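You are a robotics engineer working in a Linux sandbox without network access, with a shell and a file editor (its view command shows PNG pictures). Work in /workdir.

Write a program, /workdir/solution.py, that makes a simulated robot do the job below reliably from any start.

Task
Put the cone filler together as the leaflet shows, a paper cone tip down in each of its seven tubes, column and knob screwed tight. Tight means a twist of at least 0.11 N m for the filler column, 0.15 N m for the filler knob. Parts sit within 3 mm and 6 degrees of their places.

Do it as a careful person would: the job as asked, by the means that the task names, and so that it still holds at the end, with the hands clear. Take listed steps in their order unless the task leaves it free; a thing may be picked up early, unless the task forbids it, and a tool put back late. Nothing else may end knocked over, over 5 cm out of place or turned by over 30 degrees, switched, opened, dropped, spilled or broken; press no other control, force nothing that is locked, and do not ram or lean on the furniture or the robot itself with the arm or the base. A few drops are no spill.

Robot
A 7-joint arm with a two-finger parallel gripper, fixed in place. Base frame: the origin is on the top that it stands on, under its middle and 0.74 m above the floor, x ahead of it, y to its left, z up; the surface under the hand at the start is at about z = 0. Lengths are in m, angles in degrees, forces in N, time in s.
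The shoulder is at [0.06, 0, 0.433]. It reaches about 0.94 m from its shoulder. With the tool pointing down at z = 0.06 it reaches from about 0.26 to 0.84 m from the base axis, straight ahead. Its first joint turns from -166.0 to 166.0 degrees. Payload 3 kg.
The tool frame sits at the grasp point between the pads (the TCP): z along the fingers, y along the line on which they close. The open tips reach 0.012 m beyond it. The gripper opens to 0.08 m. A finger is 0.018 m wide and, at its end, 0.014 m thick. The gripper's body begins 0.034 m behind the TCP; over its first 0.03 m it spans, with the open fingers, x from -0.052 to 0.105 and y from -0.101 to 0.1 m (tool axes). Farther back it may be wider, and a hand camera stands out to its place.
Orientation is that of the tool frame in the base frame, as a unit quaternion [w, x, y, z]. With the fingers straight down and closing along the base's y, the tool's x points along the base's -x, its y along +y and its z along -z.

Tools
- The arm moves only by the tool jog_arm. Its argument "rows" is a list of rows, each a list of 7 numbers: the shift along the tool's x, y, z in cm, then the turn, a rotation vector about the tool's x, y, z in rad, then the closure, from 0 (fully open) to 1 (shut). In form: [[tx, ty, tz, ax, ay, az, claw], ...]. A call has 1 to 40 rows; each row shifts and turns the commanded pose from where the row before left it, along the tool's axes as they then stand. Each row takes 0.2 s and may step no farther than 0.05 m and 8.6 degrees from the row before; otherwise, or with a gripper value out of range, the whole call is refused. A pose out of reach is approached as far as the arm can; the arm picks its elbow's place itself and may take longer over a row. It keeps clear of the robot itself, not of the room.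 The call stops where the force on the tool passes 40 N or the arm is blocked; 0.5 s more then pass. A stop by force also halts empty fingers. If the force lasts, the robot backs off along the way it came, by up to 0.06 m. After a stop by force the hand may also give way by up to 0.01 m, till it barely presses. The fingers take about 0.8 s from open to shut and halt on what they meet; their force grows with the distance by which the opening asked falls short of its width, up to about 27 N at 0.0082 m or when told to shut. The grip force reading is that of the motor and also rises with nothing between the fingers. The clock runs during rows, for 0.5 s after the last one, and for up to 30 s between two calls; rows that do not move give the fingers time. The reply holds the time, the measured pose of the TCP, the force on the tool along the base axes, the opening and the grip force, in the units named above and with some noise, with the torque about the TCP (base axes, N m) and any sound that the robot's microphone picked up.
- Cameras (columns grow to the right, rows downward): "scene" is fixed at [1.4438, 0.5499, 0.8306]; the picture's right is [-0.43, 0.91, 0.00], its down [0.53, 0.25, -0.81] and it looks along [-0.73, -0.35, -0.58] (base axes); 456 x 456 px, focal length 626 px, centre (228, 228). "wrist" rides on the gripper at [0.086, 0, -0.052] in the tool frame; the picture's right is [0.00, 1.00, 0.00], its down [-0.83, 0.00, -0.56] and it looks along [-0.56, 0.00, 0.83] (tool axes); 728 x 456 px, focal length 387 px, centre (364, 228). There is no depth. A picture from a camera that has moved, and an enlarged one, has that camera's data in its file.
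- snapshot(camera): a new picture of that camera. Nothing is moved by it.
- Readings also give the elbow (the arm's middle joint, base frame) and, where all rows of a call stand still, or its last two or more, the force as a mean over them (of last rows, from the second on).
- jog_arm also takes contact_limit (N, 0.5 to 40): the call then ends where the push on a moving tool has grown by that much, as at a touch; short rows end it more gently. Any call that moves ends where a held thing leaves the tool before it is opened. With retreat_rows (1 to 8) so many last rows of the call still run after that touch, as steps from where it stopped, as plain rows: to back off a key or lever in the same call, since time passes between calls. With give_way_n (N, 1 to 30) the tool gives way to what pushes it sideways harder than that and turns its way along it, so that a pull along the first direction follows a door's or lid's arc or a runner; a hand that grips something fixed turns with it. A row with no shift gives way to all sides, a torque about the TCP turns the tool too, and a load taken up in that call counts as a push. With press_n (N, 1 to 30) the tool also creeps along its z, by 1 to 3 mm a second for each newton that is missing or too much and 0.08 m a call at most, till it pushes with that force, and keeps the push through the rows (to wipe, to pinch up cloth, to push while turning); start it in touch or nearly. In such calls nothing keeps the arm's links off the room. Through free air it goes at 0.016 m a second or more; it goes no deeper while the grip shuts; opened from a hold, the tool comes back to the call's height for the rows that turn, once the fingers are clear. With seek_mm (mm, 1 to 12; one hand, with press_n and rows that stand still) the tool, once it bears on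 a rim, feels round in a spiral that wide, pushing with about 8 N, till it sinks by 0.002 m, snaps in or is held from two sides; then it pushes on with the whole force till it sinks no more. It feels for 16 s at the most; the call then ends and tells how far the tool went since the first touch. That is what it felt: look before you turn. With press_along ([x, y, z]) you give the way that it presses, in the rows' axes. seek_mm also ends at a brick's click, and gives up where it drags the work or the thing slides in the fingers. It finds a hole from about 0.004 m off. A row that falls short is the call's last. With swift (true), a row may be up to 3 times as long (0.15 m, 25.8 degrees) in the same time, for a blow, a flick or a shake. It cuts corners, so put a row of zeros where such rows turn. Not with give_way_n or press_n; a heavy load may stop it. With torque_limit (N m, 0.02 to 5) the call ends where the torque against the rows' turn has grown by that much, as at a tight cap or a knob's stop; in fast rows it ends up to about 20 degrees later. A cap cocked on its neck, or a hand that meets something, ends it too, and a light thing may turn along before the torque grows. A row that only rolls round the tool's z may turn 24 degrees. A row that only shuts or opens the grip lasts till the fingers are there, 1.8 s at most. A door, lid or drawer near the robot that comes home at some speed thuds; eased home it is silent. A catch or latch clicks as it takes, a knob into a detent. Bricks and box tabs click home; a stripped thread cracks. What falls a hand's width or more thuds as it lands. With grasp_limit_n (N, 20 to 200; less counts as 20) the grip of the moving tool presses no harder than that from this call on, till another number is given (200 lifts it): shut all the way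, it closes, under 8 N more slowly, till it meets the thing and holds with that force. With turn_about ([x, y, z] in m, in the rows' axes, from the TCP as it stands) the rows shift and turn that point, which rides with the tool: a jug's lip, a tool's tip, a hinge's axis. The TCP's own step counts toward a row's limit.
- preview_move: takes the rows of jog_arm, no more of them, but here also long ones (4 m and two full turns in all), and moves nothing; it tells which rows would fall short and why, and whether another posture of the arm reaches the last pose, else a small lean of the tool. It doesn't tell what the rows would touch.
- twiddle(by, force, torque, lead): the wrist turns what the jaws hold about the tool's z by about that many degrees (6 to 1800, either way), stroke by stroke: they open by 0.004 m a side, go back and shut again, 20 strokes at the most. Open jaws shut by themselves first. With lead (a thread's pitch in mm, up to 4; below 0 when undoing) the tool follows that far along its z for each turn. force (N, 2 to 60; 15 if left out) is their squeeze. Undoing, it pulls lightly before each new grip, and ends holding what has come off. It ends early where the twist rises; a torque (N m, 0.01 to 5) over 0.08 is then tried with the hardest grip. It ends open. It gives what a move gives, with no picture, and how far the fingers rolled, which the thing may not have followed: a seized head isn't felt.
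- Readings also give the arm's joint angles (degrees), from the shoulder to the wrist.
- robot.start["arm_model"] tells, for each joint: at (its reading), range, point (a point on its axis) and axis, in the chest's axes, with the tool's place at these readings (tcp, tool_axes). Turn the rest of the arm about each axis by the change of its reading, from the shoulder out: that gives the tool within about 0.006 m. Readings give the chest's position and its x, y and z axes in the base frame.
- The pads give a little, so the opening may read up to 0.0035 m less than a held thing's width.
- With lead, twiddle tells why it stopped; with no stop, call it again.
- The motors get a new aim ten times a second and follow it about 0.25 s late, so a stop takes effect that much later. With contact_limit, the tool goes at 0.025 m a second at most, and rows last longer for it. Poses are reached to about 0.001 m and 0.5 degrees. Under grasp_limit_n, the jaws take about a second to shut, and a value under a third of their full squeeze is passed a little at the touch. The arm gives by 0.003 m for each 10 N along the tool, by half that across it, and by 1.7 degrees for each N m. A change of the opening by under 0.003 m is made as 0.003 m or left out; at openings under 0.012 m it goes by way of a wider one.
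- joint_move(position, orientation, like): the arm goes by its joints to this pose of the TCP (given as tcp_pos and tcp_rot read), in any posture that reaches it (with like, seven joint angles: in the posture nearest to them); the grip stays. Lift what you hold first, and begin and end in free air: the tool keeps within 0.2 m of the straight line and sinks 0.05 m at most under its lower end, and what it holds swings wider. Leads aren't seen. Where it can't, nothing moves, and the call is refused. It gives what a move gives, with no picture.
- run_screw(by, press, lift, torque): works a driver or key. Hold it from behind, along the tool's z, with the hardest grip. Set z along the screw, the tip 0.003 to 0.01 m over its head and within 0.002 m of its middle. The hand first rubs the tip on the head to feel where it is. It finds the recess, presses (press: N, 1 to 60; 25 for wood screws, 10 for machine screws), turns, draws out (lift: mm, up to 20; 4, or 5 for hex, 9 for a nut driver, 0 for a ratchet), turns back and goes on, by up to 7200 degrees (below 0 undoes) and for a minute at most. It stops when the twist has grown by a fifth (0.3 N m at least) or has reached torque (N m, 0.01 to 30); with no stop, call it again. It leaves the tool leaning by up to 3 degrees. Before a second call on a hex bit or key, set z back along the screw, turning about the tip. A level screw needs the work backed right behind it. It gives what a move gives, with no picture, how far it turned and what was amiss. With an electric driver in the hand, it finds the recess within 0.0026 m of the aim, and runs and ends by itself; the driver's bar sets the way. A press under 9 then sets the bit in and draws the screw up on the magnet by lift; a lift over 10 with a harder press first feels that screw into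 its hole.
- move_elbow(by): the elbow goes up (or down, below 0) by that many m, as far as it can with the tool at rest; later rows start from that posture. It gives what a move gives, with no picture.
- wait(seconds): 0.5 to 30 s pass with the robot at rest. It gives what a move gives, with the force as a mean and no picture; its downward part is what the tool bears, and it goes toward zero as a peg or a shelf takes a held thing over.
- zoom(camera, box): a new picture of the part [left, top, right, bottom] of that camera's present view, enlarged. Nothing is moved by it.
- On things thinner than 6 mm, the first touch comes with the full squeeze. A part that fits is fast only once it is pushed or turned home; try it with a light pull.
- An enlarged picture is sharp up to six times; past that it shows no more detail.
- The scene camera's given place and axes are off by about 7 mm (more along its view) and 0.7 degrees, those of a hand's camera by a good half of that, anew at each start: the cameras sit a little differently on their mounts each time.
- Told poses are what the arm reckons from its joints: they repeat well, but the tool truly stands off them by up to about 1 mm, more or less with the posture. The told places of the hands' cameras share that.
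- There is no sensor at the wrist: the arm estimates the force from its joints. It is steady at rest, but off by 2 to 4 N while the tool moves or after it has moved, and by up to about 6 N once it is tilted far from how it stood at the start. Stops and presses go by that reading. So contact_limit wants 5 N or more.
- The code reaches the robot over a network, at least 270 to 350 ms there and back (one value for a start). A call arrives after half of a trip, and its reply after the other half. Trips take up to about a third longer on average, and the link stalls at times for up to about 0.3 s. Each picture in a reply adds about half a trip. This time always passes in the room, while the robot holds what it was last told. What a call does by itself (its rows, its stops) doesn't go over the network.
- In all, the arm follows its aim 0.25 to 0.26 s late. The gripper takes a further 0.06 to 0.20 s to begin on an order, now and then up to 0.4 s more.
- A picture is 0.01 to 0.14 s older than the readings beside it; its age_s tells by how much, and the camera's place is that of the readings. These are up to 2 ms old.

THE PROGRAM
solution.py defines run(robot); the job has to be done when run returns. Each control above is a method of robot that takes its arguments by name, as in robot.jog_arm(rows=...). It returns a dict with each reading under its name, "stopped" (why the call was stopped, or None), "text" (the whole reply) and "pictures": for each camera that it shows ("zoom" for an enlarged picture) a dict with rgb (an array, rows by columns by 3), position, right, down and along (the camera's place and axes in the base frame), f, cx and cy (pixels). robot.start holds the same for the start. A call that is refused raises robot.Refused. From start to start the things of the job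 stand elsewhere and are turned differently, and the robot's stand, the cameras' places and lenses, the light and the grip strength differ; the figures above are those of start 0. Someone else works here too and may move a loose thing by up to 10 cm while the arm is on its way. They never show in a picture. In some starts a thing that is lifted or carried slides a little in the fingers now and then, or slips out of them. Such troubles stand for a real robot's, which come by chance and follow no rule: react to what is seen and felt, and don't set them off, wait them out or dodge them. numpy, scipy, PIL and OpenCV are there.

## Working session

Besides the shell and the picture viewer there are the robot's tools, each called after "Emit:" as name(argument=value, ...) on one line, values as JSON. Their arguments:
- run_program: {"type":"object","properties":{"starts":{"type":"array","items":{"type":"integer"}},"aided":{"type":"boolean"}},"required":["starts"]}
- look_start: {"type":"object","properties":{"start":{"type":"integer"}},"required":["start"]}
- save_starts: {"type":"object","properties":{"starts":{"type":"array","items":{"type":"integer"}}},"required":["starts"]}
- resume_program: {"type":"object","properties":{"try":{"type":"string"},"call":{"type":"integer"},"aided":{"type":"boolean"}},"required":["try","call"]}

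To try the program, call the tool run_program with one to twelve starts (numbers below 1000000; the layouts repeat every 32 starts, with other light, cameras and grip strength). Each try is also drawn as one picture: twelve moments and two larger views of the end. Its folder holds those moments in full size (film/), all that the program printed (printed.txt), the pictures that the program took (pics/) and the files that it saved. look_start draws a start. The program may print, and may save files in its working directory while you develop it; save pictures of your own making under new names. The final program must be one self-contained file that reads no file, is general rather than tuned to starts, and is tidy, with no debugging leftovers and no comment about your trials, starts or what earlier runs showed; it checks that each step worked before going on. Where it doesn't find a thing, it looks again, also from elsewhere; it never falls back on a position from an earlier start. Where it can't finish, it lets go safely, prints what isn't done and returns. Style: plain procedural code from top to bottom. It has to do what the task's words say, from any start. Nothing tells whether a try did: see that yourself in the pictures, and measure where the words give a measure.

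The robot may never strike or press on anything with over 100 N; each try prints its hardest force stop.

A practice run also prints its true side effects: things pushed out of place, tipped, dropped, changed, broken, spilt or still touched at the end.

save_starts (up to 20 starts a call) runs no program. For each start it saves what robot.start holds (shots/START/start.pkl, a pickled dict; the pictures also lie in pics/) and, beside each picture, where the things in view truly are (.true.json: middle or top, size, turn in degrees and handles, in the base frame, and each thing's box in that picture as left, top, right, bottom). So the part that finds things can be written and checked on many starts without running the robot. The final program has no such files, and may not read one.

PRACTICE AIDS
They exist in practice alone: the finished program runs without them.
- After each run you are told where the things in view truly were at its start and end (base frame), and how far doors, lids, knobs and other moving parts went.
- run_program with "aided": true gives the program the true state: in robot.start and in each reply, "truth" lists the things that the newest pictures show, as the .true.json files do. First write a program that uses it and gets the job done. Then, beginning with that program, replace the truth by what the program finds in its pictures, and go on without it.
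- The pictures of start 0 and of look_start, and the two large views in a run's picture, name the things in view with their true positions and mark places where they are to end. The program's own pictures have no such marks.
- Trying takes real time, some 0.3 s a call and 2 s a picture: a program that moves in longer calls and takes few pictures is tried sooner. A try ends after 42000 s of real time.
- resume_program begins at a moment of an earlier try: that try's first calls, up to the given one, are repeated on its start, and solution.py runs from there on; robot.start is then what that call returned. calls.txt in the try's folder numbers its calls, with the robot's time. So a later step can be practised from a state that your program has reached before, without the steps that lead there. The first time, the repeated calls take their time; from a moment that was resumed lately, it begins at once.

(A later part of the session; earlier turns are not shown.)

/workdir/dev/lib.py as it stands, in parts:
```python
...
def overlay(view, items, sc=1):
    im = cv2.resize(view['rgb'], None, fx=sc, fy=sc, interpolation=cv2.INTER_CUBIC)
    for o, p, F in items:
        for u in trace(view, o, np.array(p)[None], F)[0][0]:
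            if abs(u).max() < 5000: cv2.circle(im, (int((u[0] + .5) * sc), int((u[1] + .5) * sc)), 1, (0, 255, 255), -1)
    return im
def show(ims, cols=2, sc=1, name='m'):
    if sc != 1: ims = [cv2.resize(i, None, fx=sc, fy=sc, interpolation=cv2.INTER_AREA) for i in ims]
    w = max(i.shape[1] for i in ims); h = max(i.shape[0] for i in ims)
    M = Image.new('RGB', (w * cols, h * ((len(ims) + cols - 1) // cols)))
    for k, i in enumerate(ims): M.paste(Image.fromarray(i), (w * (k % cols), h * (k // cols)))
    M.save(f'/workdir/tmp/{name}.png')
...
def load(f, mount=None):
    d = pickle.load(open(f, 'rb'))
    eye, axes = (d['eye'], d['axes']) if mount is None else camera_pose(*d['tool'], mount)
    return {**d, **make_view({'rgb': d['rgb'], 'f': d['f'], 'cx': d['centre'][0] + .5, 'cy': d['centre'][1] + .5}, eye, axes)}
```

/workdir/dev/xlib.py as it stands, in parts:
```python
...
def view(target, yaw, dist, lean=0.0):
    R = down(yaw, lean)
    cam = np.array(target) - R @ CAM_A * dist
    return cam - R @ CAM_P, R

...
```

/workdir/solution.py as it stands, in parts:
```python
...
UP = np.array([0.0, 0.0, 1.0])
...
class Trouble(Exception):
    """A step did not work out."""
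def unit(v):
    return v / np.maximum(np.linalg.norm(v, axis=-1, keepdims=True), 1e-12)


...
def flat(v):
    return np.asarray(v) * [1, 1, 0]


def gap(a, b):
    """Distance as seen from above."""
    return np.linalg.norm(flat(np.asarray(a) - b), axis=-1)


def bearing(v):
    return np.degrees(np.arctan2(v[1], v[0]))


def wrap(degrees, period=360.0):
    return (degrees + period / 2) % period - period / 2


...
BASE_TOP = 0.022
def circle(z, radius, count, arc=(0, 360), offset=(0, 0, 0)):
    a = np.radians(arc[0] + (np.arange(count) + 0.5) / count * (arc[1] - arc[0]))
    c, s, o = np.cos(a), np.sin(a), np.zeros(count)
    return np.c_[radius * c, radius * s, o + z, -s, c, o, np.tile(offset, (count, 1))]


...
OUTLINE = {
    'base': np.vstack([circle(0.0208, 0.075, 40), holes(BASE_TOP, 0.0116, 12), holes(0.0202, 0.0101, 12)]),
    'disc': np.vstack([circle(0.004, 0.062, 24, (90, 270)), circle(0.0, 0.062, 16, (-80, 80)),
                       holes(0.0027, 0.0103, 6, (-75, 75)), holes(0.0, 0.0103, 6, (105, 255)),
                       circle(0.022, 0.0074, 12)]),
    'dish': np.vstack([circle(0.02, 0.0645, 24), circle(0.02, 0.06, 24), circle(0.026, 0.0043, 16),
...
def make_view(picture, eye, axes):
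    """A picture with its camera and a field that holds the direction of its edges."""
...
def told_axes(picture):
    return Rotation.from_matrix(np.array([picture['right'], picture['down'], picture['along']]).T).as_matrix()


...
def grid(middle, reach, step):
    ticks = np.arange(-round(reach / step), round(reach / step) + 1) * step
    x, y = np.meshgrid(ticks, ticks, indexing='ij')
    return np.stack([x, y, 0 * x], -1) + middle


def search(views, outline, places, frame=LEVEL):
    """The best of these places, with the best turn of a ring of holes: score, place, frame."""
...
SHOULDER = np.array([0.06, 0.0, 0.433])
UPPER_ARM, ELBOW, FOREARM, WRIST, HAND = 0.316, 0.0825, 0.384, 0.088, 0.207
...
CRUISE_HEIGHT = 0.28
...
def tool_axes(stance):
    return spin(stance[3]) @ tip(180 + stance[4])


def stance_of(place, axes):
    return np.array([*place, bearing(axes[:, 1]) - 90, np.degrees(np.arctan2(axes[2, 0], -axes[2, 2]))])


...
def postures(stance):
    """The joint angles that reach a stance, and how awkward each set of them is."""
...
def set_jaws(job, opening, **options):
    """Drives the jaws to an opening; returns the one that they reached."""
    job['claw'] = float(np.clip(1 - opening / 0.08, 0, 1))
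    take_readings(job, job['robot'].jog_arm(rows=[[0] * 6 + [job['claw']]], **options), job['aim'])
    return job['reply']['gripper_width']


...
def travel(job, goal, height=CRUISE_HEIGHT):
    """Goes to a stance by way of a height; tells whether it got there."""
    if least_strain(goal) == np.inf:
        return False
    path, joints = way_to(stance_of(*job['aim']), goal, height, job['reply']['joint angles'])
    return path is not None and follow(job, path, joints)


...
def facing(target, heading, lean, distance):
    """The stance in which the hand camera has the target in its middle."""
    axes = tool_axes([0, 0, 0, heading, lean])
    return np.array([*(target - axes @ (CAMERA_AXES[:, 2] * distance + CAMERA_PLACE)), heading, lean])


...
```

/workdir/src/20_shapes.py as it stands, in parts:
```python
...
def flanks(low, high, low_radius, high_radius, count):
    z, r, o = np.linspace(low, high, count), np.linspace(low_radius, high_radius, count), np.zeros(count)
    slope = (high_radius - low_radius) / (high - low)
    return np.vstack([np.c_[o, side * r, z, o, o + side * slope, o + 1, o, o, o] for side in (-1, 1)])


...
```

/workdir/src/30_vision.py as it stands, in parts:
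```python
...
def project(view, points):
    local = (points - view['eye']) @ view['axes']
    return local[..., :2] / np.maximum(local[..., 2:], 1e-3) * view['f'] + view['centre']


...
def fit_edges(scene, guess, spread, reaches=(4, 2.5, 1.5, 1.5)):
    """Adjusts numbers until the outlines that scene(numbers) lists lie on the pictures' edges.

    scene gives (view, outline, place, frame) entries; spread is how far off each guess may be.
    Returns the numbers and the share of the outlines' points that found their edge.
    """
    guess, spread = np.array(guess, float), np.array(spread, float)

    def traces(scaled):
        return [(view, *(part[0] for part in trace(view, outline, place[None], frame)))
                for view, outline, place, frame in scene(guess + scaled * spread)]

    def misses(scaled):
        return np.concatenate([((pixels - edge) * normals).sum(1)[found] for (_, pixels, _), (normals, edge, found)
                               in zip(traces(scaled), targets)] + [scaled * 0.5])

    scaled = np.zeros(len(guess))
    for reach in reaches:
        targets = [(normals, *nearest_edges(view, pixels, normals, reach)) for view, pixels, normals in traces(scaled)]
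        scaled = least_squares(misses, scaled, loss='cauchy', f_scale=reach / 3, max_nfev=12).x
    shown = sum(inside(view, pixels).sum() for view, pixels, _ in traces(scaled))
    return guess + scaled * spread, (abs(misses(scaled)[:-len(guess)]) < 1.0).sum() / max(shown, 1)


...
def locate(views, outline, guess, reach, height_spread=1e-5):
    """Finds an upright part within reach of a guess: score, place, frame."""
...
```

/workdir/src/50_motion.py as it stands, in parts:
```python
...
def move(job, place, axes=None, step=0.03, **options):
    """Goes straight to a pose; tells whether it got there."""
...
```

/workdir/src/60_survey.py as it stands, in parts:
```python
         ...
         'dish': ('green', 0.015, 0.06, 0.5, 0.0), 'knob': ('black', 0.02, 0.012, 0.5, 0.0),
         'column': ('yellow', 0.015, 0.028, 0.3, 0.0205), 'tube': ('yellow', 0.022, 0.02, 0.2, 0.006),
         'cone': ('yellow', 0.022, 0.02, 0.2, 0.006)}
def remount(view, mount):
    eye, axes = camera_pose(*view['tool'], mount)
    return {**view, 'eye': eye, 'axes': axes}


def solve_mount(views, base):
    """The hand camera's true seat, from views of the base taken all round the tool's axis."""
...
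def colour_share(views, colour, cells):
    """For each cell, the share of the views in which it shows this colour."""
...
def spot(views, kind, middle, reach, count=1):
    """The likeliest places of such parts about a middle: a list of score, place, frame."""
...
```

View /workdir/tmp/m.png

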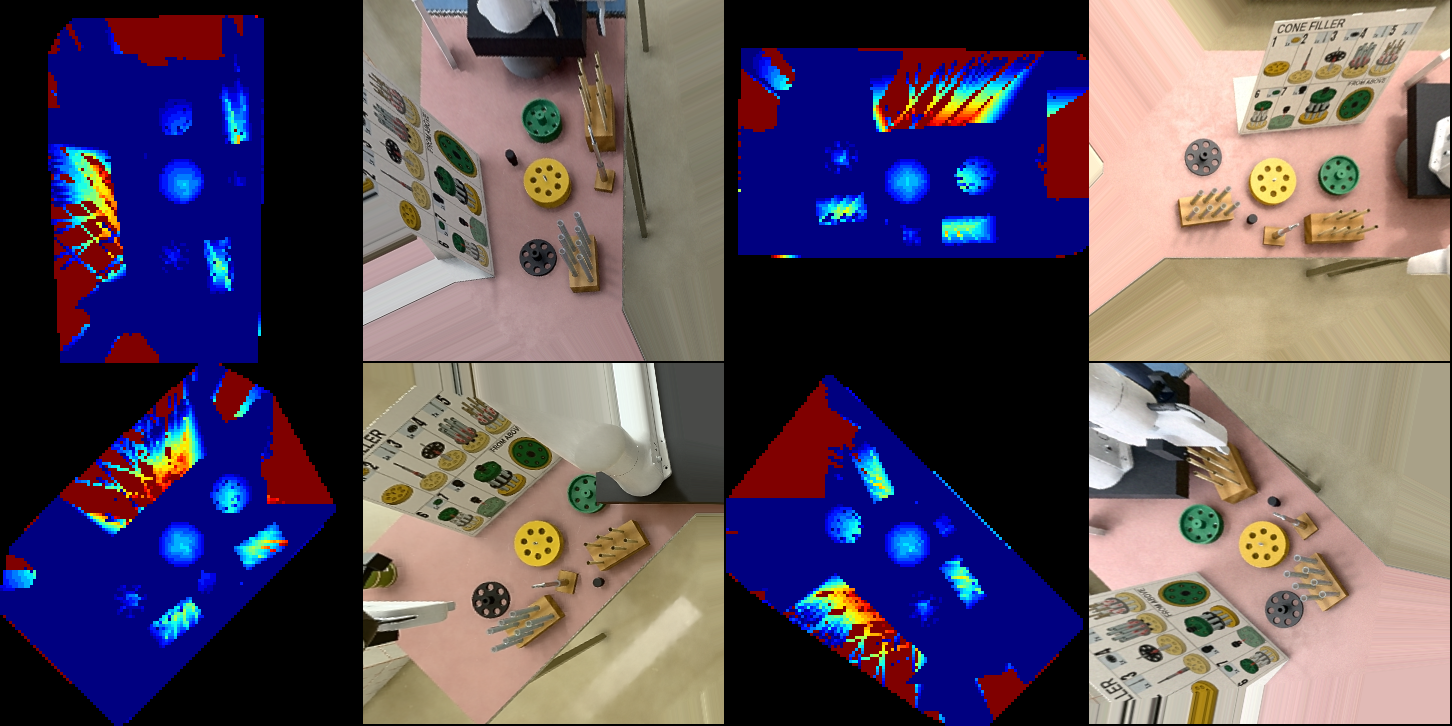

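```bash
cd /workdir && head -5 runs/007_start0/calls.txt | cut -c1-200; tail -3 runs/007_start0/calls.txt | cut -c1-200
cat >> src/60_survey.py <<'EOF'


def spot_cones(views, middle, reach, count):
    """As spot, but passes over tubes, whose rims look much like those of cones."""
    return [(score, place, frame) for score, place, frame in spot(views, 'cone', middle, reach, count + 10)
            if search(views, OUTLINE['tube'], grid(place, 0.003, 0.001))[0] < score - 0.1]
EOF
cat > src/55_room.py <<'EOF'


# ---------------------------------------------------------------- room for the hand

# Radius and height of the cylinders that make up each part, and of the holder round a slim one.
BULK = {'base': [(0.075, BASE_TOP)], 'disc': [(0.062, 0.004), (0.015, 0.022)],
        'dish': [(0.0645, 0.02), (0.015, 0.026)], 'knob': [(0.016, 0.025)],
        'column': [(0.0115, 0.03), (0.007, 0.083), (0.004, 0.119)], 'tube': [(0.0095, 0.105)], 'cone': [(0.006, 0.109)]}
HOLDER = (0.04, 0.028)
SLIM = ('column', 'tube', 'cone')
# Boxes in the tool's frame, as least and most x, y (mirrored) and z.
HAND_BOXES = np.array([[[-0.024, 0, -0.05], [0.024, 0.102, -0.034]], [[-0.033, 0, -0.11], [0.033, 0.102, -0.045]],
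                       [[-0.053, 0, -0.11], [0, 0.024, -0.034]], [[0, 0, -0.11], [0.11, 0.065, -0.036]],
                       [[-0.06, 0, -0.26], [0.06, 0.06, -0.1]]])
FINGER_BOXES = np.array([[[-0.009, 0, -0.004], [0.009, 0.015, 0.012]], [[-0.0105, 0, -0.034], [0.0105, 0.026, -0.004]]])


def pillar(place, radius, top):
    """Points on an upright cylinder that reaches from the table to a height."""
    rings = [(z, radius) for z in np.arange(top, 0, -0.012)] + [(top, r) for r in np.arange(radius - 0.012, 0, -0.012)]
    return np.vstack([circle(z, r, max(8, int(r * 700)))[:, :3] for z, r in rings]) + flat(place)


def robot_stand():
    x, y, z = np.meshgrid(np.arange(-0.2, 0.151, 0.014), np.arange(-0.14, 0.21, 0.014), [0.02, 0.06, 0.1])
    return np.vstack([np.c_[x.ravel(), y.ravel(), z.ravel()], pillar(SHOULDER, 0.075, 0.5)])


def clutter(views, middle, parts):
    """Points on whatever else covers the table, taken to rise from its edge as steeply as the leaflet."""
    cells = grid(flat(middle), 0.6, 0.01)
    bare = ndimage.binary_opening(colour_share(views, 'table', cells) > 0.1, np.ones((3, 3)))
    if not bare.any():
        raise Trouble('the table was not made out')
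    corners = cv2.convexHull(np.argwhere(bare)[:, ::-1].astype(np.int32))
    covered = (cv2.fillConvexPoly(np.zeros(bare.shape, np.uint8), corners, 1) > 0) & ~bare
    for part in parts:
        covered &= gap(cells, part['place']) > 0.015 + (HOLDER if part['kind'] in SLIM else BULK[part['kind']][0])[0]
    heights = np.minimum(ndimage.distance_transform_edt(ndimage.binary_opening(covered, np.ones((3, 3)))) * 0.02, 0.26)
    return (cells + heights[..., None] * UP)[heights > 0]


def obstacles(job, near, but=None):
    """Points on all that stands near a place, but for one part."""
    points = [job['fixed']]
    for part in job['parts']:
        if part is not but and part['state'] != 'held':
            points += [pillar(part['place'], radius, part['place'][2] + height) for radius, height in BULK[part['kind']]]
        if part['kind'] in SLIM and part['state'] == 'loose':
            points.append(pillar(part['place'], *HOLDER))
    points = np.vstack(points)
    return points[gap(points, near) < 0.3]


def box_gap(points, boxes):
    beyond = np.maximum(boxes[:, None, 0] - points, points - boxes[:, None, 1])
    return (np.linalg.norm(np.maximum(beyond, 0), axis=2) + np.minimum(beyond.max(2), 0)).min(initial=1.0)


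def crowding(stance, opening, points):
    """A cost that soars as the hand, the fingers or the wrist come near the points or the table."""
    q, strain = postures(stance)
    if not len(q):
        return np.inf
    axes, roll = tool_axes(stance), np.radians(q[strain.argmin(), 6])
    wrist = stance[:3] + axes @ [WRIST * np.cos(roll), -WRIST * np.sin(roll), -HAND]
    local = (points - stance[:3]) @ axes
    local[:, 1] = abs(local[:, 1])
    lowest = stance[2] + (HAND_BOXES * axes[2]).min(1).sum(1).min()
    hand = min(box_gap(local, HAND_BOXES), lowest, wrist[2] - 0.075,
               np.linalg.norm(points - wrist, axis=1).min(initial=1.0) - 0.075)
    fingers = box_gap(local, FINGER_BOXES + [0, opening / 2, 0])
    return strain.min() + sum(3 * np.exp(-room / 0.012) + 30 * np.exp(-room / 0.002) for room in (hand, fingers))
EOF
cat > src/70_work.py <<'EOF'


# ---------------------------------------------------------------- looking the table over

def scene_view(picture):
    return make_view(picture, np.array(picture['position'], float), told_axes(picture))


def overviews(job, middle):
    """Views from high above that cover the table about a middle."""
    out = unit(flat(middle - SHOULDER))
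    views = []
    for ahead, aside, heading, lean in ((0.2, 0.08, 0, 15), (0.02, -0.08, 0, 28), (0.02, 0.1, 180, 34), (-0.12, -0.05, 180, 18)):
        target = flat(middle) + ahead * out + aside * np.cross(UP, out)
        if travel(job, facing(target, bearing(out) + heading, lean, 0.58), 0.33):
            views.append(look(job))
    return views


def calibrate(job, base):
    """Circles over the base to learn how the hand camera sits; returns the views."""
    views, radial = [], bearing(base - SHOULDER)
    for height, enlarge, headings in ((0.125, 1.0, (180, 90, 0, -90)), (0.23, 1.7, (-90, 0, 90, 180))):
        for heading in headings:
            if travel(job, np.array([*base[:2], height, radial + heading, 0]), height if views else CRUISE_HEIGHT):
                views.append(look(job, base + UP * BASE_TOP, enlarge))
    solved = solve_mount(views, base)
    if solved is None:
        raise Trouble('the hand camera could not be calibrated')
    job['mount'] = solved[0]
    return [remount(view, job['mount']) for view in views]


def survey(job):
    scene = scene_view(job['robot'].start['pictures']['scene'])
    base = spot([scene], 'base', SHOULDER, 0.75)[0][1]
    views = overviews(job, base)
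    base = spot(views[1:2], 'base', base, 0.15)[0][1]
    close = calibrate(job, base)
    views = [remount(view, job['mount']) for view in views]
    _, base, frame = locate(close, OUTLINE['base'], base, 0.02)
    parts = job['parts'] = [{'kind': 'base', 'place': base, 'frame': frame, 'state': 'set'}]
    for kind, count in (('disc', 1), ('dish', 1), ('tube', 7), ('cone', 7), ('knob', 1), ('column', 1)):
        found = spot_cones(views, base, 0.5, count) if kind == 'cone' else spot(views, kind, base, 0.5, count + 3)
        found = [entry for entry in found if all(gap(entry[1], part['place']) > BULK[part['kind']][0][0] + 0.025 for part in parts)]
        log(kind, [round(e[0], 2) for e in found])
        parts += [{'kind': kind, 'place': place, 'frame': frame, 'state': 'loose'} for _, place, frame in found[:count]]
    job['fixed'] = np.vstack([clutter(views + close + [scene], base, parts), robot_stand()])


# ---------------------------------------------------------------- picking up

# Height of the grip over the part's foot, the part's width there, and the opening on the way in.
GRIP = {'column': (0.0885, 0.014, 0.03), 'disc': (0.018, 0.03, 0.045), 'tube': (0.101, 0.019, 0.029),
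        'cone': (0.105, 0.0115, 0.022), 'dish': (0.024, 0.03, 0.045), 'knob': (0.02, 0.031, 0.046)}


def choose_stance(job, place, opening, leans, but=None):
    points = obstacles(job, place, but)
    radial = bearing(place - SHOULDER)
    stances = [np.array([*place, radial + heading, lean]) for lean in leans for heading in range(-180, 180, 15)]
    costs = np.array([crowding(s, opening, points) + abs(s[4]) / 8 + abs(wrap(s[3] - radial)) / 180 for s in stances])
    return [(costs[k], stances[k]) for k in np.argsort(costs) if costs[k] < np.inf]


def raised(stance, height):
    return stance + [0, 0, height, 0, 0]
EOF
cat > dev/dbg.py <<'EOF'


import pickle as _pk, time as _time, base64 as _b64, zlib as _zl
_N = [0]; _CALLS = [0]; _T0 = _time.process_time()
np.set_printoptions(precision=4, suppress=True, linewidth=200)
def log(*a):
    with open('log.txt', 'a') as f: print(*a, file=f)
def keep(view, name, **more):
    d = {k: view[k] for k in ('rgb', 'eye', 'axes', 'f', 'centre', 'tool') if k in view}
    d.update(more)
    _pk.dump(d, open('%03d_%s.pkl' % (_N[0], name), 'wb')); _N[0] += 1
def mm(v): return np.round(np.asarray(v) * 1000, 1).tolist()
class _Counted:
    def __init__(s, r): s._r = r; s.start = r.start; s.Refused = r.Refused
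    def __getattr__(s, n):
        f = getattr(s._r, n)
        def g(**k):
            try: r = f(**k)
            except s._r.Refused as e:
                log('  REFUSED', n, str(e)[:150]); raise
            _CALLS[0] += 1; s.last = n
            if n in ('twiddle',) or k.get('seek_mm') or 'ound' in r['text'] or 'heard' in r['text']: log('  TEXT', n, r['text'][:700].replace('\n', ' | '))
            return r
        return g
def mark(job, name):
    d = {k: v for k, v in job.items() if k != 'robot'}
    d['reply'] = {k: v for k, v in d['reply'].items() if k != 'pictures'}
    _pk.dump((d, _CALLS[0], {k: job['robot'].start['pictures']['wrist'][k] for k in ('f', 'cx', 'cy')}), open('mark_%s.pkl' % name, 'wb')); log('MARK', name, _CALLS[0], 'cpu %.0f' % (_time.process_time() - _T0))
def restore(robot):
    job, _CALLS[0], lens = _pk.loads(_zl.decompress(_b64.b64decode(_STATE)))
    job['robot'] = _Counted(robot); job['robot'].start = {'pictures': {'wrist': lens}}
    return job
_take = take_readings
def take_readings(job, reply, aim=None):
    ok = _take(job, reply, aim)
    r = reply
    log('  #%d %s t%.0f' % (_CALLS[0], getattr(job['robot'], 'last', '')[:4], r['clock']), np.round(stance_of(job['place'], job['axes']) * [1000, 1000, 1000, 1, 1], 1).tolist(), 'q', np.round(r['joint angles']).astype(int).tolist(), 'F', r['contact_force'], 'M', r['moment'], 'w', r['gripper_width'], r['finger_force'], '' if ok else 'NOT', r['stopped'] or '')
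    return ok
_look = look
def look(job, *a, **k):
    v = _look(job, *a, **k); log('  look', _N[0]); keep(v, 'look', parts=job.get('parts'), mount=job['mount']); return v
EOF
cat > dev/mk.py <<'EOF'
import sys, glob, pickle, zlib, base64
s = ''.join(open(f).read() for f in sorted(glob.glob('/workdir/src/[0-9]*.py'))) + open('/workdir/dev/dbg.py').read()
if len(sys.argv) > 2:
    f = glob.glob(f'/workdir/runs/{sys.argv[2]}*/mark_{sys.argv[3]}.pkl')[0]; b = open(f, 'rb').read()
    print(f, 'call', pickle.loads(b)[1]); s += '_STATE = %r\n' % base64.b64encode(zlib.compress(b))
open('/workdir/solution.py', 'w').write(s + open(f'/workdir/dev/{sys.argv[1]}.py').read())
EOF
cat > dev/x5.py <<'EOF'
def run(robot):
    job = {'robot': _Counted(robot), 'claw': 0.0, 'mount': np.zeros(6)}
    take_readings(job, robot.start)
    survey(job)
    mark(job, 'survey')
    for kind in ('knob', 'dish', 'cone', 'tube', 'disc', 'column'):
        part = next(p for p in job['parts'] if p['kind'] == kind)
        h, w, o = GRIP[kind]
        c = choose_stance(job, part['place'] + UP * h, o, (0,) if kind in ('knob', 'column') else (0, 10, 18, 25, 32, -10), part)
        log(kind, [(round(a, 1), s[3:].round()) for a, s in c[:3]])
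        set_jaws(job, 0.08)
        if travel(job, raised(c[0][1], 0.07)):
            v = look(job, part['place'] + UP * (h - 0.0), 1.0 if kind in ('disc', 'dish') else 2.0)
            sc, p, F = locate([v], OUTLINE[kind], part['place'], 0.012)
            log(kind, sc, mm(p - part['place']))
            part['place'], part['frame'] = p, F
    mark(job, 'hover')
EOF
python3 dev/mk.py x5
```

```text
1 3.0 s joint_move
2 3.4 s snapshot
3 5.4 s joint_move
4 5.8 s snapshot
5 9.4 s joint_move
30 46.5 s zoom
31 47.9 s jog_arm
32 48.3 s zoom
```

Emit:
run_program(starts=[1])

```text
start 1: the program crashed; ended at 0 s after 0 calls; force stops 0; side effects: none; picture: runs/008_start1/film.png
truly, at the start (base frame, m): filler base middle [0.07, -0.529, 0.017], turned 13.0 degrees; guide disc middle [-0.017, -0.754, 0.011], turned -25.0 degrees; cone tube middle [0.196, -0.81, 0.059], turned 98.0 degrees; paper cone middle [0.254, -0.393, 0.061], turned 92.0 degrees; cone tube middle [0.19, -0.768, 0.059], turned 98.0 degrees; paper cone middle [0.252, -0.351, 0.061], turned 92.0 degrees; cone tube middle [0.184, -0.726, 0.059], turned 98.0 degrees; paper cone middle [0.25, -0.309, 0.061], turned 92.0 degrees; cone tube middle [0.179, -0.685, 0.059], turned 98.0 degrees; paper cone middle [0.249, -0.267, 0.061], turned 92.0 degrees; cone tube middle [0.143, -0.796, 0.059], turned 98.0 degrees; paper cone middle [0.203, -0.374, 0.061], turned 92.0 degrees; cone tube middle [0.138, -0.754, 0.059], turned 98.0 degrees; paper cone middle [0.201, -0.332, 0.061], turned 92.0 degrees; cone tube middle [0.132, -0.712, 0.059], turned 98.0 degrees; paper cone middle [0.2, -0.29, 0.061], turned 92.0 degrees
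truly, at the end (base frame, m): filler base middle [0.07, -0.529, 0.017], turned 13.0 degrees; guide disc middle [-0.017, -0.754, 0.011], turned -25.0 degrees; cone tube middle [0.196, -0.81, 0.059], turned 98.0 degrees; paper cone middle [0.254, -0.393, 0.061], turned 92.0 degrees; cone tube middle [0.19, -0.768, 0.059], turned 98.0 degrees; paper cone middle [0.252, -0.351, 0.061], turned 92.0 degrees; cone tube middle [0.184, -0.726, 0.059], turned 98.0 degrees; paper cone middle [0.25, -0.309, 0.061], turned 92.0 degrees; cone tube middle [0.179, -0.685, 0.059], turned 98.0 degrees; paper cone middle [0.249, -0.267, 0.061], turned 92.0 degrees; cone tube middle [0.143, -0.796, 0.059], turned 98.0 degrees; paper cone middle [0.203, -0.374, 0.061], turned 92.0 degrees; cone tube middle [0.138, -0.754, 0.059], turned 98.0 degrees; paper cone middle [0.201, -0.332, 0.061], turned 92.0 degrees; cone tube middle [0.132, -0.712, 0.059], turned 98.0 degrees; paper cone middle [0.2, -0.29, 0.061], turned 92.0 degrees
Traceback (most recent call last):
  File "solution.py", line 727, in run
    take_readings(job, robot.start)
    ~~~~~~~~~~~~~^^^^^^^^^^^^^^^^^^
  File "solution.py", line 720, in take_readings
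    log('  #%d %s t%.0f' % (_CALLS[0], getattr(job['robot'], 'last', '')[:4], r['clock']), np.round(stance_of(job['place'], job['axes']) * [1000, 1000, 1000, 1, 1], 1).tolist(), 'q', np.round(r['joint angles']).astype(int).tolist(), 'F', r['contact_force'], 'M', r['moment'], 'w', r['gripper_width'], r['finger_force'], '' if ok else 'NOT', r['stopped'] or '')
                                       ~~~~~~~~~~~~~~~~~~~~~~~~~~~~~~~~~^^^^
TypeError: 'function' object is not subscriptable
```

```bash
cd /workdir && sed -i "s/def __init__(s, r): s._r = r;/def __init__(s, r): s.last = ''; s._r = r;/" dev/dbg.py && python3 dev/mk.py x5
```

```text
(no output)
```

Emit:
run_program(starts=[1])

```text
start 1: the program ran to its end; ended at 105 s after 58 calls; force stops 0; side effects: none; picture: runs/009_start1/film.png
truly, at the start (base frame, m): filler base middle [0.07, -0.529, 0.017], turned 13.0 degrees; guide disc middle [-0.017, -0.754, 0.011], turned -25.0 degrees; cone tube middle [0.196, -0.81, 0.059], turned 98.0 degrees; paper cone middle [0.254, -0.393, 0.061], turned 92.0 degrees; cone tube middle [0.19, -0.768, 0.059], turned 98.0 degrees; paper cone middle [0.252, -0.351, 0.061], turned 92.0 degrees; cone tube middle [0.184, -0.726, 0.059], turned 98.0 degrees; paper cone middle [0.25, -0.309, 0.061], turned 92.0 degrees; cone tube middle [0.179, -0.685, 0.059], turned 98.0 degrees; paper cone middle [0.249, -0.267, 0.061], turned 92.0 degrees; cone tube middle [0.143, -0.796, 0.059], turned 98.0 degrees; paper cone middle [0.203, -0.374, 0.061], turned 92.0 degrees; cone tube middle [0.138, -0.754, 0.059], turned 98.0 degrees; paper cone middle [0.201, -0.332, 0.061], turned 92.0 degrees; cone tube middle [0.132, -0.712, 0.059], turned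 98.0 degrees; paper cone middle [0.2, -0.29, 0.061], turned 92.0 degrees
truly, at the end (base frame, m): filler base middle [0.07, -0.529, 0.017], turned 13.0 degrees; guide disc middle [-0.017, -0.754, 0.011], turned -25.0 degrees; cone tube middle [0.196, -0.81, 0.059], turned 98.0 degrees; cone tube middle [0.19, -0.768, 0.059], turned 98.0 degrees; cone tube middle [0.184, -0.726, 0.059], turned 98.0 degrees; paper cone middle [0.25, -0.309, 0.061], turned 92.0 degrees; cone tube middle [0.179, -0.685, 0.059], turned 98.0 degrees; paper cone middle [0.249, -0.267, 0.061], turned 92.0 degrees; cone tube middle [0.143, -0.796, 0.059], turned 98.0 degrees; cone tube middle [0.138, -0.754, 0.059], turned 98.0 degrees; cone tube middle [0.132, -0.712, 0.059], turned 98.0 degrees; paper cone middle [0.2, -0.29, 0.061], turned 92.0 degrees; filling dish middle [0.049, -0.307, 0.013], turned 88.0 degrees; filler column middle [0.249, -0.518, 0.075], turned 85.0 degrees; filler knob middle [0.196, -0.598, 0.013], turned 21.0 degrees; peg block middle [0.249, -0.518, 0.011], turned 85.0 degrees
```

```bash
cd /workdir && grep -v '^  ' runs/009_start1/log.txt; sed -n '/MARK survey/,$p' runs/009_start1/log.txt | grep '#' | cut -c1-110; cat > dev/t5.py <<'EOF'
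from lib import *
fs=sorted(glob.glob('../runs/009_start1/*look.pkl'))[-6:]; ims=[]
for f,kind in zip(fs,('knob', 'dish', 'cone', 'tube', 'disc', 'column')):
    v=load(f); part=next(p for p in v['parts'] if p['kind']==kind)
    sc,p,F=locate([v],OUTLINE[kind],part['place'],.012)
    ims.append(overlay(v,[(OUTLINE[kind],p,F)]))
show(ims,2)
EOF
cd dev; python3 t5.py
```

```text
disc [np.float64(0.91), np.float64(0.2), np.float64(0.14), np.float64(0.12), np.float64(0.11), np.float64(0.1), np.float64(0.09)]
dish [np.float64(0.85), np.float64(0.23), np.float64(0.17), np.float64(0.16), np.float64(0.15), np.float64(0.12), np.float64(0.1)]
tube [np.float64(0.7), np.float64(0.7), np.float64(0.7), np.float64(0.69), np.float64(0.67), np.float64(0.66), np.float64(0.59)]
cone [np.float64(0.74), np.float64(0.74), np.float64(0.67), np.float64(0.62), np.float64(0.61), np.float64(0.6), np.float64(0.44), np.float64(0.33), np.float64(0.28)]
knob [np.float64(0.87)]
column [np.float64(0.47), np.float64(0.3), np.float64(0.28)]
MARK survey 26 cpu 10
knob [(np.float64(5.0), array([-62.,   0.])), (np.float64(92.0), array([-77.,   0.])), (np.float64(587.8), array([28.,  0.]))]
knob 0.9209370559507314 [-0.4, 0.6, 0.0]
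dish [(np.float64(0.4), array([-92.,   0.])), (np.float64(0.5), array([-107.,    0.])), (np.float64(0.5), array([-77.,   0.]))]
dish 0.8549823296376071 [-1.0, 0.8, -0.3]
cone [(np.float64(2.0), array([-64.,   0.])), (np.float64(2.1), array([-109.,    0.])), (np.float64(2.2), array([-94.,   0.]))]
cone 0.7788792802561278 [0.2, 0.4, 0.0]
tube [(np.float64(4.7), array([-129.,    0.])), (np.float64(4.9), array([-39.,   0.])), (np.float64(5.1), array([-39., -10.]))]
tube 0.7098920800745454 [-0.7, 1.5, 0.0]
disc [(np.float64(0.4), array([-96.,   0.])), (np.float64(0.5), array([-111.,    0.])), (np.float64(0.5), array([-36.,   0.]))]
disc 0.8981529954931741 [-1.2, 1.3, 2.0]
column [(np.float64(0.3), array([-70.,   0.])), (np.float64(0.3), array([-85.,   0.])), (np.float64(0.3), array([-55.,   0.]))]
column 0.6948468711502412 [-0.8, 0.7, -0.0]
MARK hover 58 cpu 12
  #27 jog_ t54 [78.9, -531.8, 229.3, -268.1, 0.2] q [-72, 16, -15, 131, 8, 33, -185] F [-0.8, 0.7, -1.2] M [-0
  #28 join t56 [88.8, -537.7, 279.6, 77.8, -0.2] q [-69, 12, -18, 129, 5, 40, -168] F [0.9, -1.8, -2.0] M [0.1
  #29 join t60 [196.8, -600.4, 269.7, -62.3, 0.2] q [-69, 23, -8, 112, 4, 45, -18] F [-0.5, 0.5, -0.6] M [-0.2
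  #30 join t62 [197.3, -600.5, 90.1, -62.1, 0.4] q [-73, 44, -4, 108, 5, 28, -19] F [-0.2, 0.7, -1.3] M [-0.09
  #32 jog_ t64 [197.2, -600.4, 90.1, -62.1, 0.2] q [-73, 44, -4, 108, 6, 28, -19] F [-0.2, 0.6, -1.4] M [-0.09
  #33 join t66 [197.3, -600.2, 280.2, -62.1, 0.1] q [-70, 22, -7, 112, 3, 46, -17] F [-1.4, -0.7, -0.9] M [0.0
  #34 join t68 [49.7, -308.8, 274.2, -92.1, -0.0] q [-90, -26, -2, 172, -2, 34, 2] F [0.2, -0.4, -1.6] M [-0.0
  #35 join t70 [49.8, -308.7, 154.1, -92.1, 0.2] q [-88, 6, -3, 170, 3, 4, -2] F [0.4, -0.6, -1.1] M [-0.04, -
  #36 join t72 [49.6, -308.8, 94.0, -91.9, 0.2] q [-92, 22, 2, 166, 5, -8, -3] F [-0.3, 0.5, 2.1] M [-0.09, -0
  #38 jog_ t74 [49.6, -308.7, 94.2, -91.9, 0.1] q [-92, 22, 2, 166, 4, -8, -3] F [-0.3, 0.5, 2.0] M [-0.08, -0
  #39 join t76 [49.3, -308.5, 214.2, -91.9, 0.1] q [-91, -11, -2, 172, -1, 19, 1] F [-0.5, -0.8, -1.7] M [0.03
  #40 join t78 [49.7, -309.6, 279.5, -91.9, 0.1] q [-90, -26, -2, 171, -2, 35, 1] F [0.1, -0.5, -1.0] M [-0.05
  #41 join t79 [200.3, -291.4, 270.5, -64.3, 0.0] q [-64, -22, -1, 169, -1, 32, 0] F [-0.2, -0.5, -2.7] M [-0.
  #42 join t81 [200.5, -291.6, 181.1, -64.3, -0.1] q [-62, 0, -2, 169, 0, 11, 0] F [0.5, -1.2, 1.7] M [0.02, 0
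  #44 jog_ t83 [200.3, -291.5, 181.2, -64.3, -0.1] q [-62, 0, -2, 169, 0, 11, 0] F [0.5, -1.2, 1.6] M [0.02, 0
  #45 join t85 [200.2, -291.5, 280.1, -64.4, 0.1] q [-40, -26, -29, 168, -21, 37, 15] F [0.7, 0.0, -1.9] M [-0
  #46 join t89 [137.9, -755.8, 267.1, -129.2, -0.1] q [-70, 51, -22, 68, 19, 64, 36] F [1.2, -0.3, 0.0] M [0.0
  #47 join t90 [138.2, -756.6, 177.2, -129.2, -0.3] q [-71, 59, -21, 67, 21, 57, 36] F [-1.3, 0.1, -0.7] M [-0
  #49 jog_ t92 [138.3, -756.4, 177.0, -129.2, -0.3] q [-71, 59, -21, 67, 21, 57, 36] F [-1.0, -0.3, -0.7] M [-
  #50 join t93 [138.3, -756.6, 280.3, -129.1, -0.2] q [-70, 51, -23, 67, 19, 65, 37] F [1.0, -0.1, -1.0] M [-0
  #51 join t95 [-15.8, -755.7, 280.0, -95.5, -0.0] q [-94, 48, -2, 68, 1, 64, -1] F [1.2, 0.8, -0.9] M [-0.04,
  #52 join t97 [-15.8, -756.4, 88.7, -95.7, -0.0] q [-94, 68, -3, 62, 3, 50, -1] F [1.3, 0.3, 0.5] M [-0.05, 0
  #54 jog_ t98 [-15.8, -756.2, 87.5, -95.7, -0.0] q [-94, 68, -3, 62, 3, 50, -1] F [1.3, 0.6, 0.5] M [-0.15, 0
  #55 join t100 [-15.7, -756.5, 279.4, -95.7, -0.0] q [-94, 48, -2, 68, 1, 64, -1] F [0.1, 0.6, -0.7] M [-0.11
  #56 join t103 [250.4, -520.0, 269.2, -69.8, 0.0] q [-72, 14, 2, 126, -1, 40, 1] F [0.6, -0.5, -0.1] M [-0.07
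  #57 join t104 [249.7, -520.6, 178.7, -69.8, 0.1] q [-71, 25, 1, 126, -1, 29, 1] F [0.8, 1.4, 0.7] M [-0.21, 
```

View /workdir/tmp/m.png

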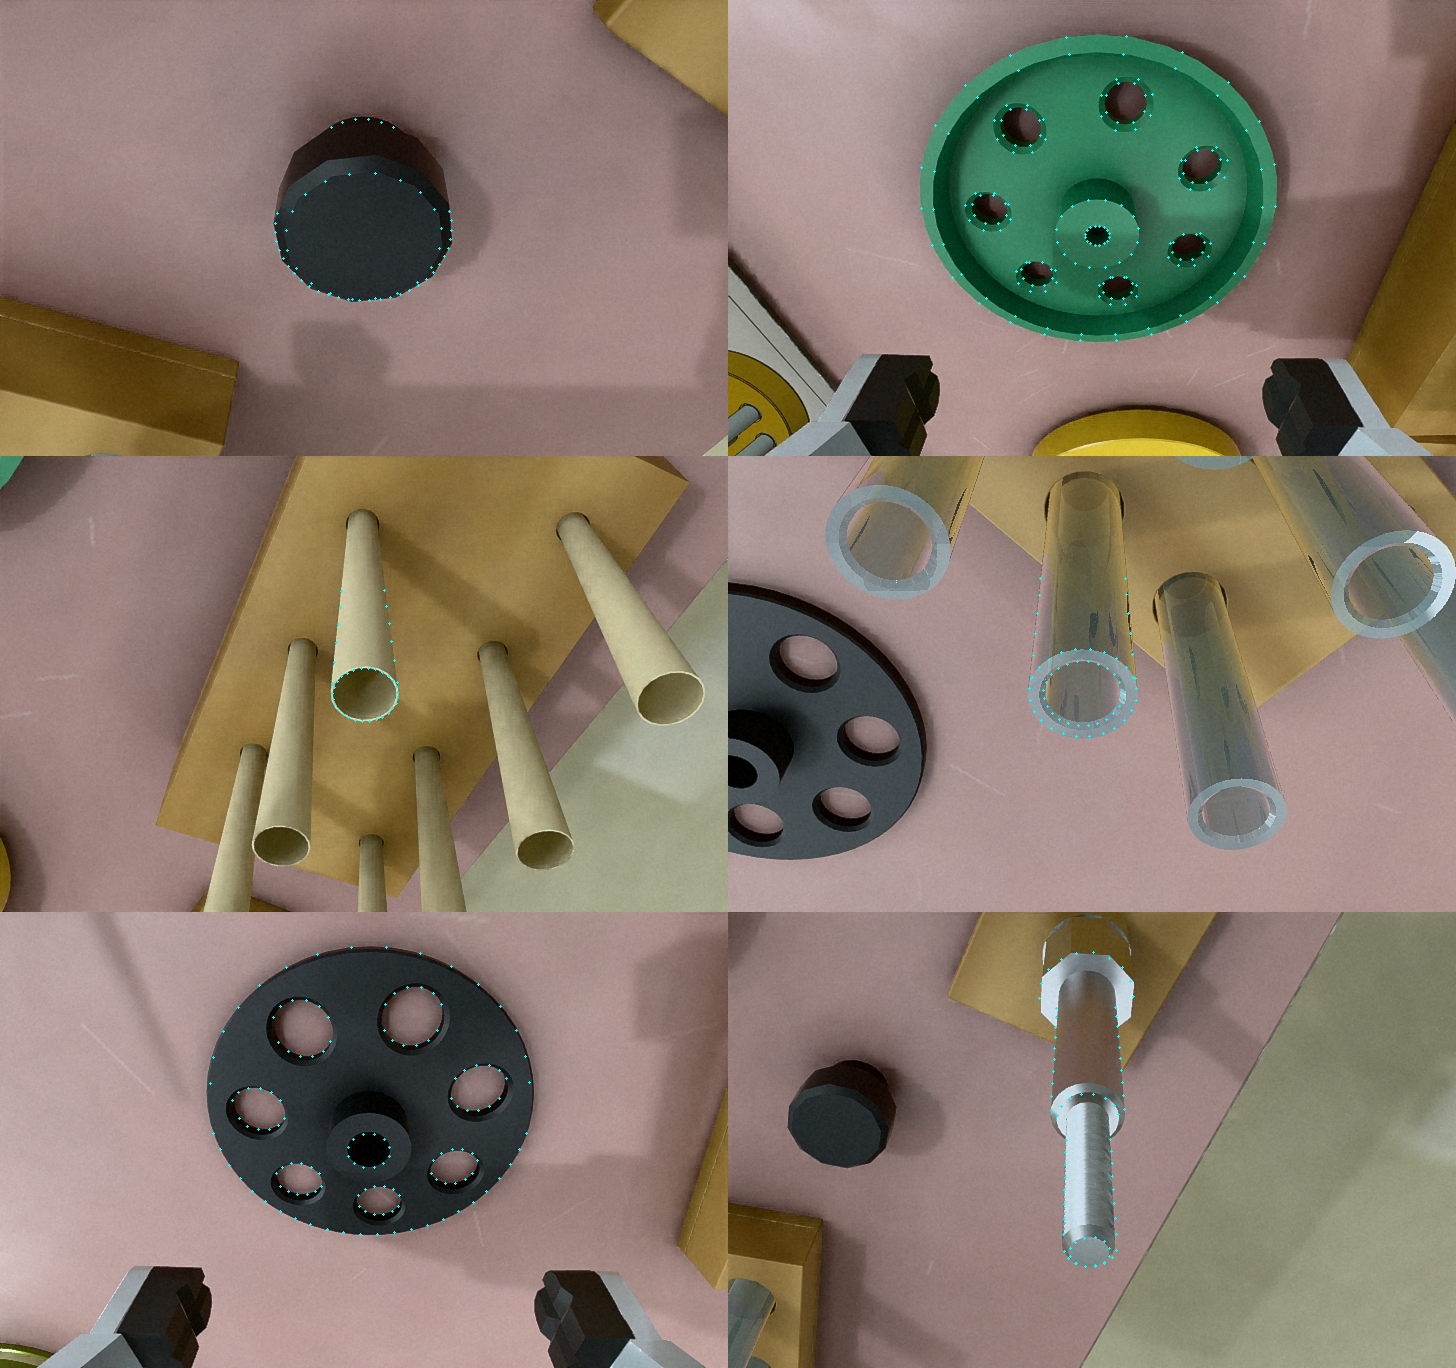

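```bash
cd /workdir && python3 - <<'EOF'
import re
s=open('src/30_vision.py').read()
s=s.replace("""    def misses(scaled):
        return np.concatenate([((pixels - edge) * normals).sum(1)[found] for (_, pixels, _), (normals, edge, found)
                               in zip(traces(scaled), targets)] + [scaled * 0.5])
""","""    def misses(scaled):
        return np.concatenate([((pixels - edge) * normals).sum(1)[found] for (_, pixels, _), (normals, edge, found)
                               in zip(traces(scaled), targets)])

    def tempered(scaled):
        miss = misses(scaled) * 3 / reach
        return np.r_[np.sign(miss) * np.sqrt(np.log1p(miss ** 2)) * reach / 3, scaled * 0.5]
""")
s=s.replace("least_squares(misses, scaled, loss='cauchy', f_scale=reach / 3, max_nfev=12).x","least_squares(tempered, scaled, max_nfev=12).x")
s=s.replace("(abs(misses(scaled)[:-len(guess)]) < 1.0)","(abs(misses(scaled)) < 1.0)")
open('src/30_vision.py','w').write(s)
EOF
cat > dev/x6.py <<'EOF'
def run(robot):
    job = restore(robot)
    part = next(p for p in job['parts'] if p['kind'] == 'column')
    for hd, lean in ((-70, -25), (20, -25)):
        travel(job, facing(part['place'] + UP * 0.05, hd, lean, 0.24))
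        look(job, part['place'] + UP * 0.05, 1.5)
    seen = {}
    for t in robot.snapshot(camera='scene').get('truth', []) + robot.snapshot(camera='wrist').get('truth', []) + job['reply'].get('truth', []):
        seen[t['name']] = t
    for t in seen.values(): log(t)
    mark(job, 'side')
EOF
python3 dev/mk.py x6 009 hover
```

```text
/workdir/runs/009_start1/mark_hover.pkl call 58
```

Emit:
resume_program(try="009_start1", call=58, aided=true)

```text
start 1: the program ran to its end; ended at 121 s after 11 calls; force stops 0; side effects: none; picture: runs/010_start1/film.png
truly, at the start (base frame, m): filler base middle [0.07, -0.529, 0.017], turned 13.0 degrees; guide disc middle [-0.017, -0.754, 0.011], turned -25.0 degrees; cone tube middle [0.196, -0.81, 0.059], turned 98.0 degrees; paper cone middle [0.254, -0.393, 0.061], turned 92.0 degrees; cone tube middle [0.19, -0.768, 0.059], turned 98.0 degrees; paper cone middle [0.252, -0.351, 0.061], turned 92.0 degrees; cone tube middle [0.184, -0.726, 0.059], turned 98.0 degrees; paper cone middle [0.25, -0.309, 0.061], turned 92.0 degrees; cone tube middle [0.179, -0.685, 0.059], turned 98.0 degrees; paper cone middle [0.249, -0.267, 0.061], turned 92.0 degrees; cone tube middle [0.143, -0.796, 0.059], turned 98.0 degrees; paper cone middle [0.203, -0.374, 0.061], turned 92.0 degrees; cone tube middle [0.138, -0.754, 0.059], turned 98.0 degrees; paper cone middle [0.201, -0.332, 0.061], turned 92.0 degrees; cone tube middle [0.132, -0.712, 0.059], turned 98.0 degrees; paper cone middle [0.2, -0.29, 0.061], turned 92.0 degrees
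truly, at the end (base frame, m): filler base middle [0.07, -0.529, 0.017], turned 13.0 degrees; guide disc middle [-0.017, -0.754, 0.011], turned -25.0 degrees; cone tube middle [0.196, -0.81, 0.059], turned 98.0 degrees; paper cone middle [0.254, -0.393, 0.061], turned 92.0 degrees; cone tube middle [0.19, -0.768, 0.059], turned 98.0 degrees; paper cone middle [0.252, -0.351, 0.061], turned 92.0 degrees; cone tube middle [0.184, -0.726, 0.059], turned 98.0 degrees; paper cone middle [0.25, -0.309, 0.061], turned 92.0 degrees; cone tube middle [0.179, -0.685, 0.059], turned 98.0 degrees; paper cone middle [0.249, -0.267, 0.061], turned 92.0 degrees; cone tube middle [0.143, -0.796, 0.059], turned 98.0 degrees; paper cone middle [0.203, -0.374, 0.061], turned 92.0 degrees; cone tube middle [0.138, -0.754, 0.059], turned 98.0 degrees; paper cone middle [0.201, -0.332, 0.061], turned 92.0 degrees; cone tube middle [0.132, -0.712, 0.059], turned 98.0 degrees; paper cone middle [0.2, -0.29, 0.061], turned 92.0 degrees
```

```bash
cd /workdir && grep -v '^  ' runs/010_start1/log.txt | cut -c1-400; cat > dev/t5.py <<'EOF'
from lib import *
fs=sorted(glob.glob('../runs/010_start1/*look.pkl'))[-6:]; ims=[]
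for f in fs:
    v=load(f); part=next(p for p in v['parts'] if p['kind']=='column')
    sc,p,F=locate([v],OUTLINE['column'],part['place'],.012,.002); print(sc,p)
    im=overlay(v,[(OUTLINE['column'],p,F)])
    for z in np.arange(0,.14,.01):
        u=project(v,flat(p)+UP*z+unit(flat(v['eye']-p))*0.011+v['axes'][:,0]*0.005); cv2.putText(im,'-%d'%round(z*1e3),(int(u[0]),int(u[1])+4),0,.4,(255,0,0))
    ims.append(im)
show(ims,2)
EOF
cd dev; python3 t5.py
```

```text
{'name': 'filler base', 'centre': [0.07, -0.529, 0.017], 'size': [0.15, 0.15, 0.034], 'yaw': 13.0, 'tilt': 0, 'foot_top_z': [0.0, 0.034]}
{'name': 'guide disc', 'centre': [-0.017, -0.754, 0.011], 'size': [0.121, 0.124, 0.022], 'yaw': -25.0, 'tilt': 0, 'foot_top_z': [0.0, 0.022]}
{'name': 'cone tube', 'centre': [0.132, -0.712, 0.059], 'size': [0.019, 0.019, 0.105], 'yaw': 98.0, 'tilt': 0, 'foot_top_z': [0.006, 0.111]}
{'name': 'paper cone', 'centre': [0.2, -0.29, 0.061], 'size': [0.012, 0.012, 0.109], 'yaw': 92.0, 'tilt': 0, 'foot_top_z': [0.006, 0.115]}
MARK side 67 cpu 0
0.6285421091565605 [ 0.2493066  -0.52012282  0.02127826]
0.5537033049779474 [ 0.25459901 -0.51821777  0.02007617]
```

View /workdir/tmp/m.png

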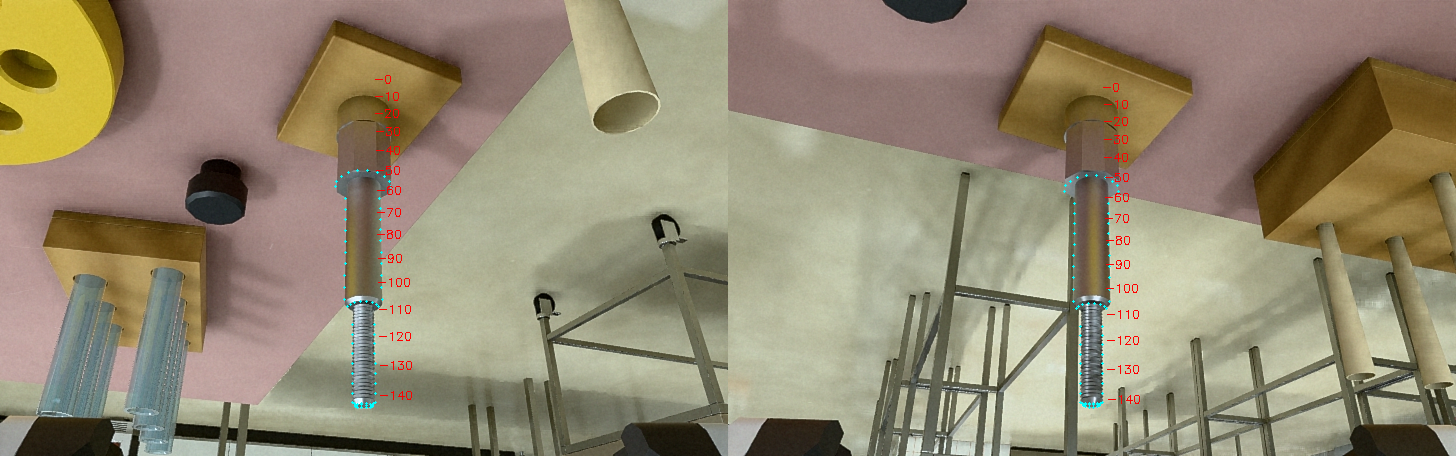

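```bash
cd /workdir && python3 - <<'EOF'
s=open('src/20_shapes.py').read()
a=s.index("    'column':"); b=s.index("    'tube':")
s=s[:a]+"""    'column': np.vstack([circle(0.13, 0.003, 12), circle(0.1288, 0.004, 8, (90, 270)),
                         flanks(0.098, 0.126, 0.004, 0.004, 8), flanks(0.045, 0.089, 0.007, 0.007, 12),
                         circle(0.0918, 0.007, 8, (-90, 90)), circle(0.04, 0.0115, 10, (-100, 100)),
                         circle(0.04, 0.007, 6, (-70, 70))]),
"""+s[b:]
open('src/20_shapes.py','w').write(s)
s=open('src/60_survey.py').read().replace("0.3, 0.0205)","0.3, 0.01)"); open('src/60_survey.py','w').write(s)
s=open('src/55_room.py').read().replace("[(0.0115, 0.03), (0.007, 0.083), (0.004, 0.119)]","[(0.012, 0.04), (0.007, 0.093), (0.004, 0.13)]"); open('src/55_room.py','w').write(s)
s=open('src/70_work.py').read().replace("(0.0885, 0.014, 0.03)","(0.098, 0.014, 0.03)"); open('src/70_work.py','w').write(s)
EOF
cat > dev/x7.py <<'EOF'
def run(robot):
    job = restore(robot); robot = job['robot']
    part = next(p for p in job['parts'] if p['kind'] == 'column'); base = job['parts'][0]
    part['place'][2] = 0.01
    set_jaws(job, 0.03)
    v = look(job, part['place'] + UP * .09, 2.0)
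    sc, p, F = locate([v], OUTLINE['column'], part['place'], 0.012, 0.001); log(sc, mm(p))
    move(job, flat(p) + UP * 0.155)
    v = look(job, part['place'] + UP * .09, 1.5)
    sc, p, F = locate([v], OUTLINE['column'], p, 0.003, 0.001); log(sc, mm(p))
    move(job, flat(p) + UP * 0.112)
    move(job, flat(p) + UP * 0.098, step=0.002, contact_limit=6)
    look(job, part['place'] + UP * .09, 1.5)
    mark(job, 'down')
    move(job, job['place'] + UP * 0.0015)
    set_jaws(job, 0)
    look(job, part['place'] + UP * .06, 1.5)
    z0 = job['place'][2]
    move(job, job['aim'][0] + UP * 0.03)
    look(job, job['place'] - UP * .04, 1.5)
    h = bearing(base['place'] - SHOULDER)
    travel(job, np.array([*base['place'][:2], z0 + 0.045, h, 0]), z0 + 0.1)
    look(job, job['place'] - UP * .06, 1.3)
    mark(job, 'above')
EOF
python3 dev/mk.py x7 009 hover
```

```text
/workdir/runs/009_start1/mark_hover.pkl call 58
```

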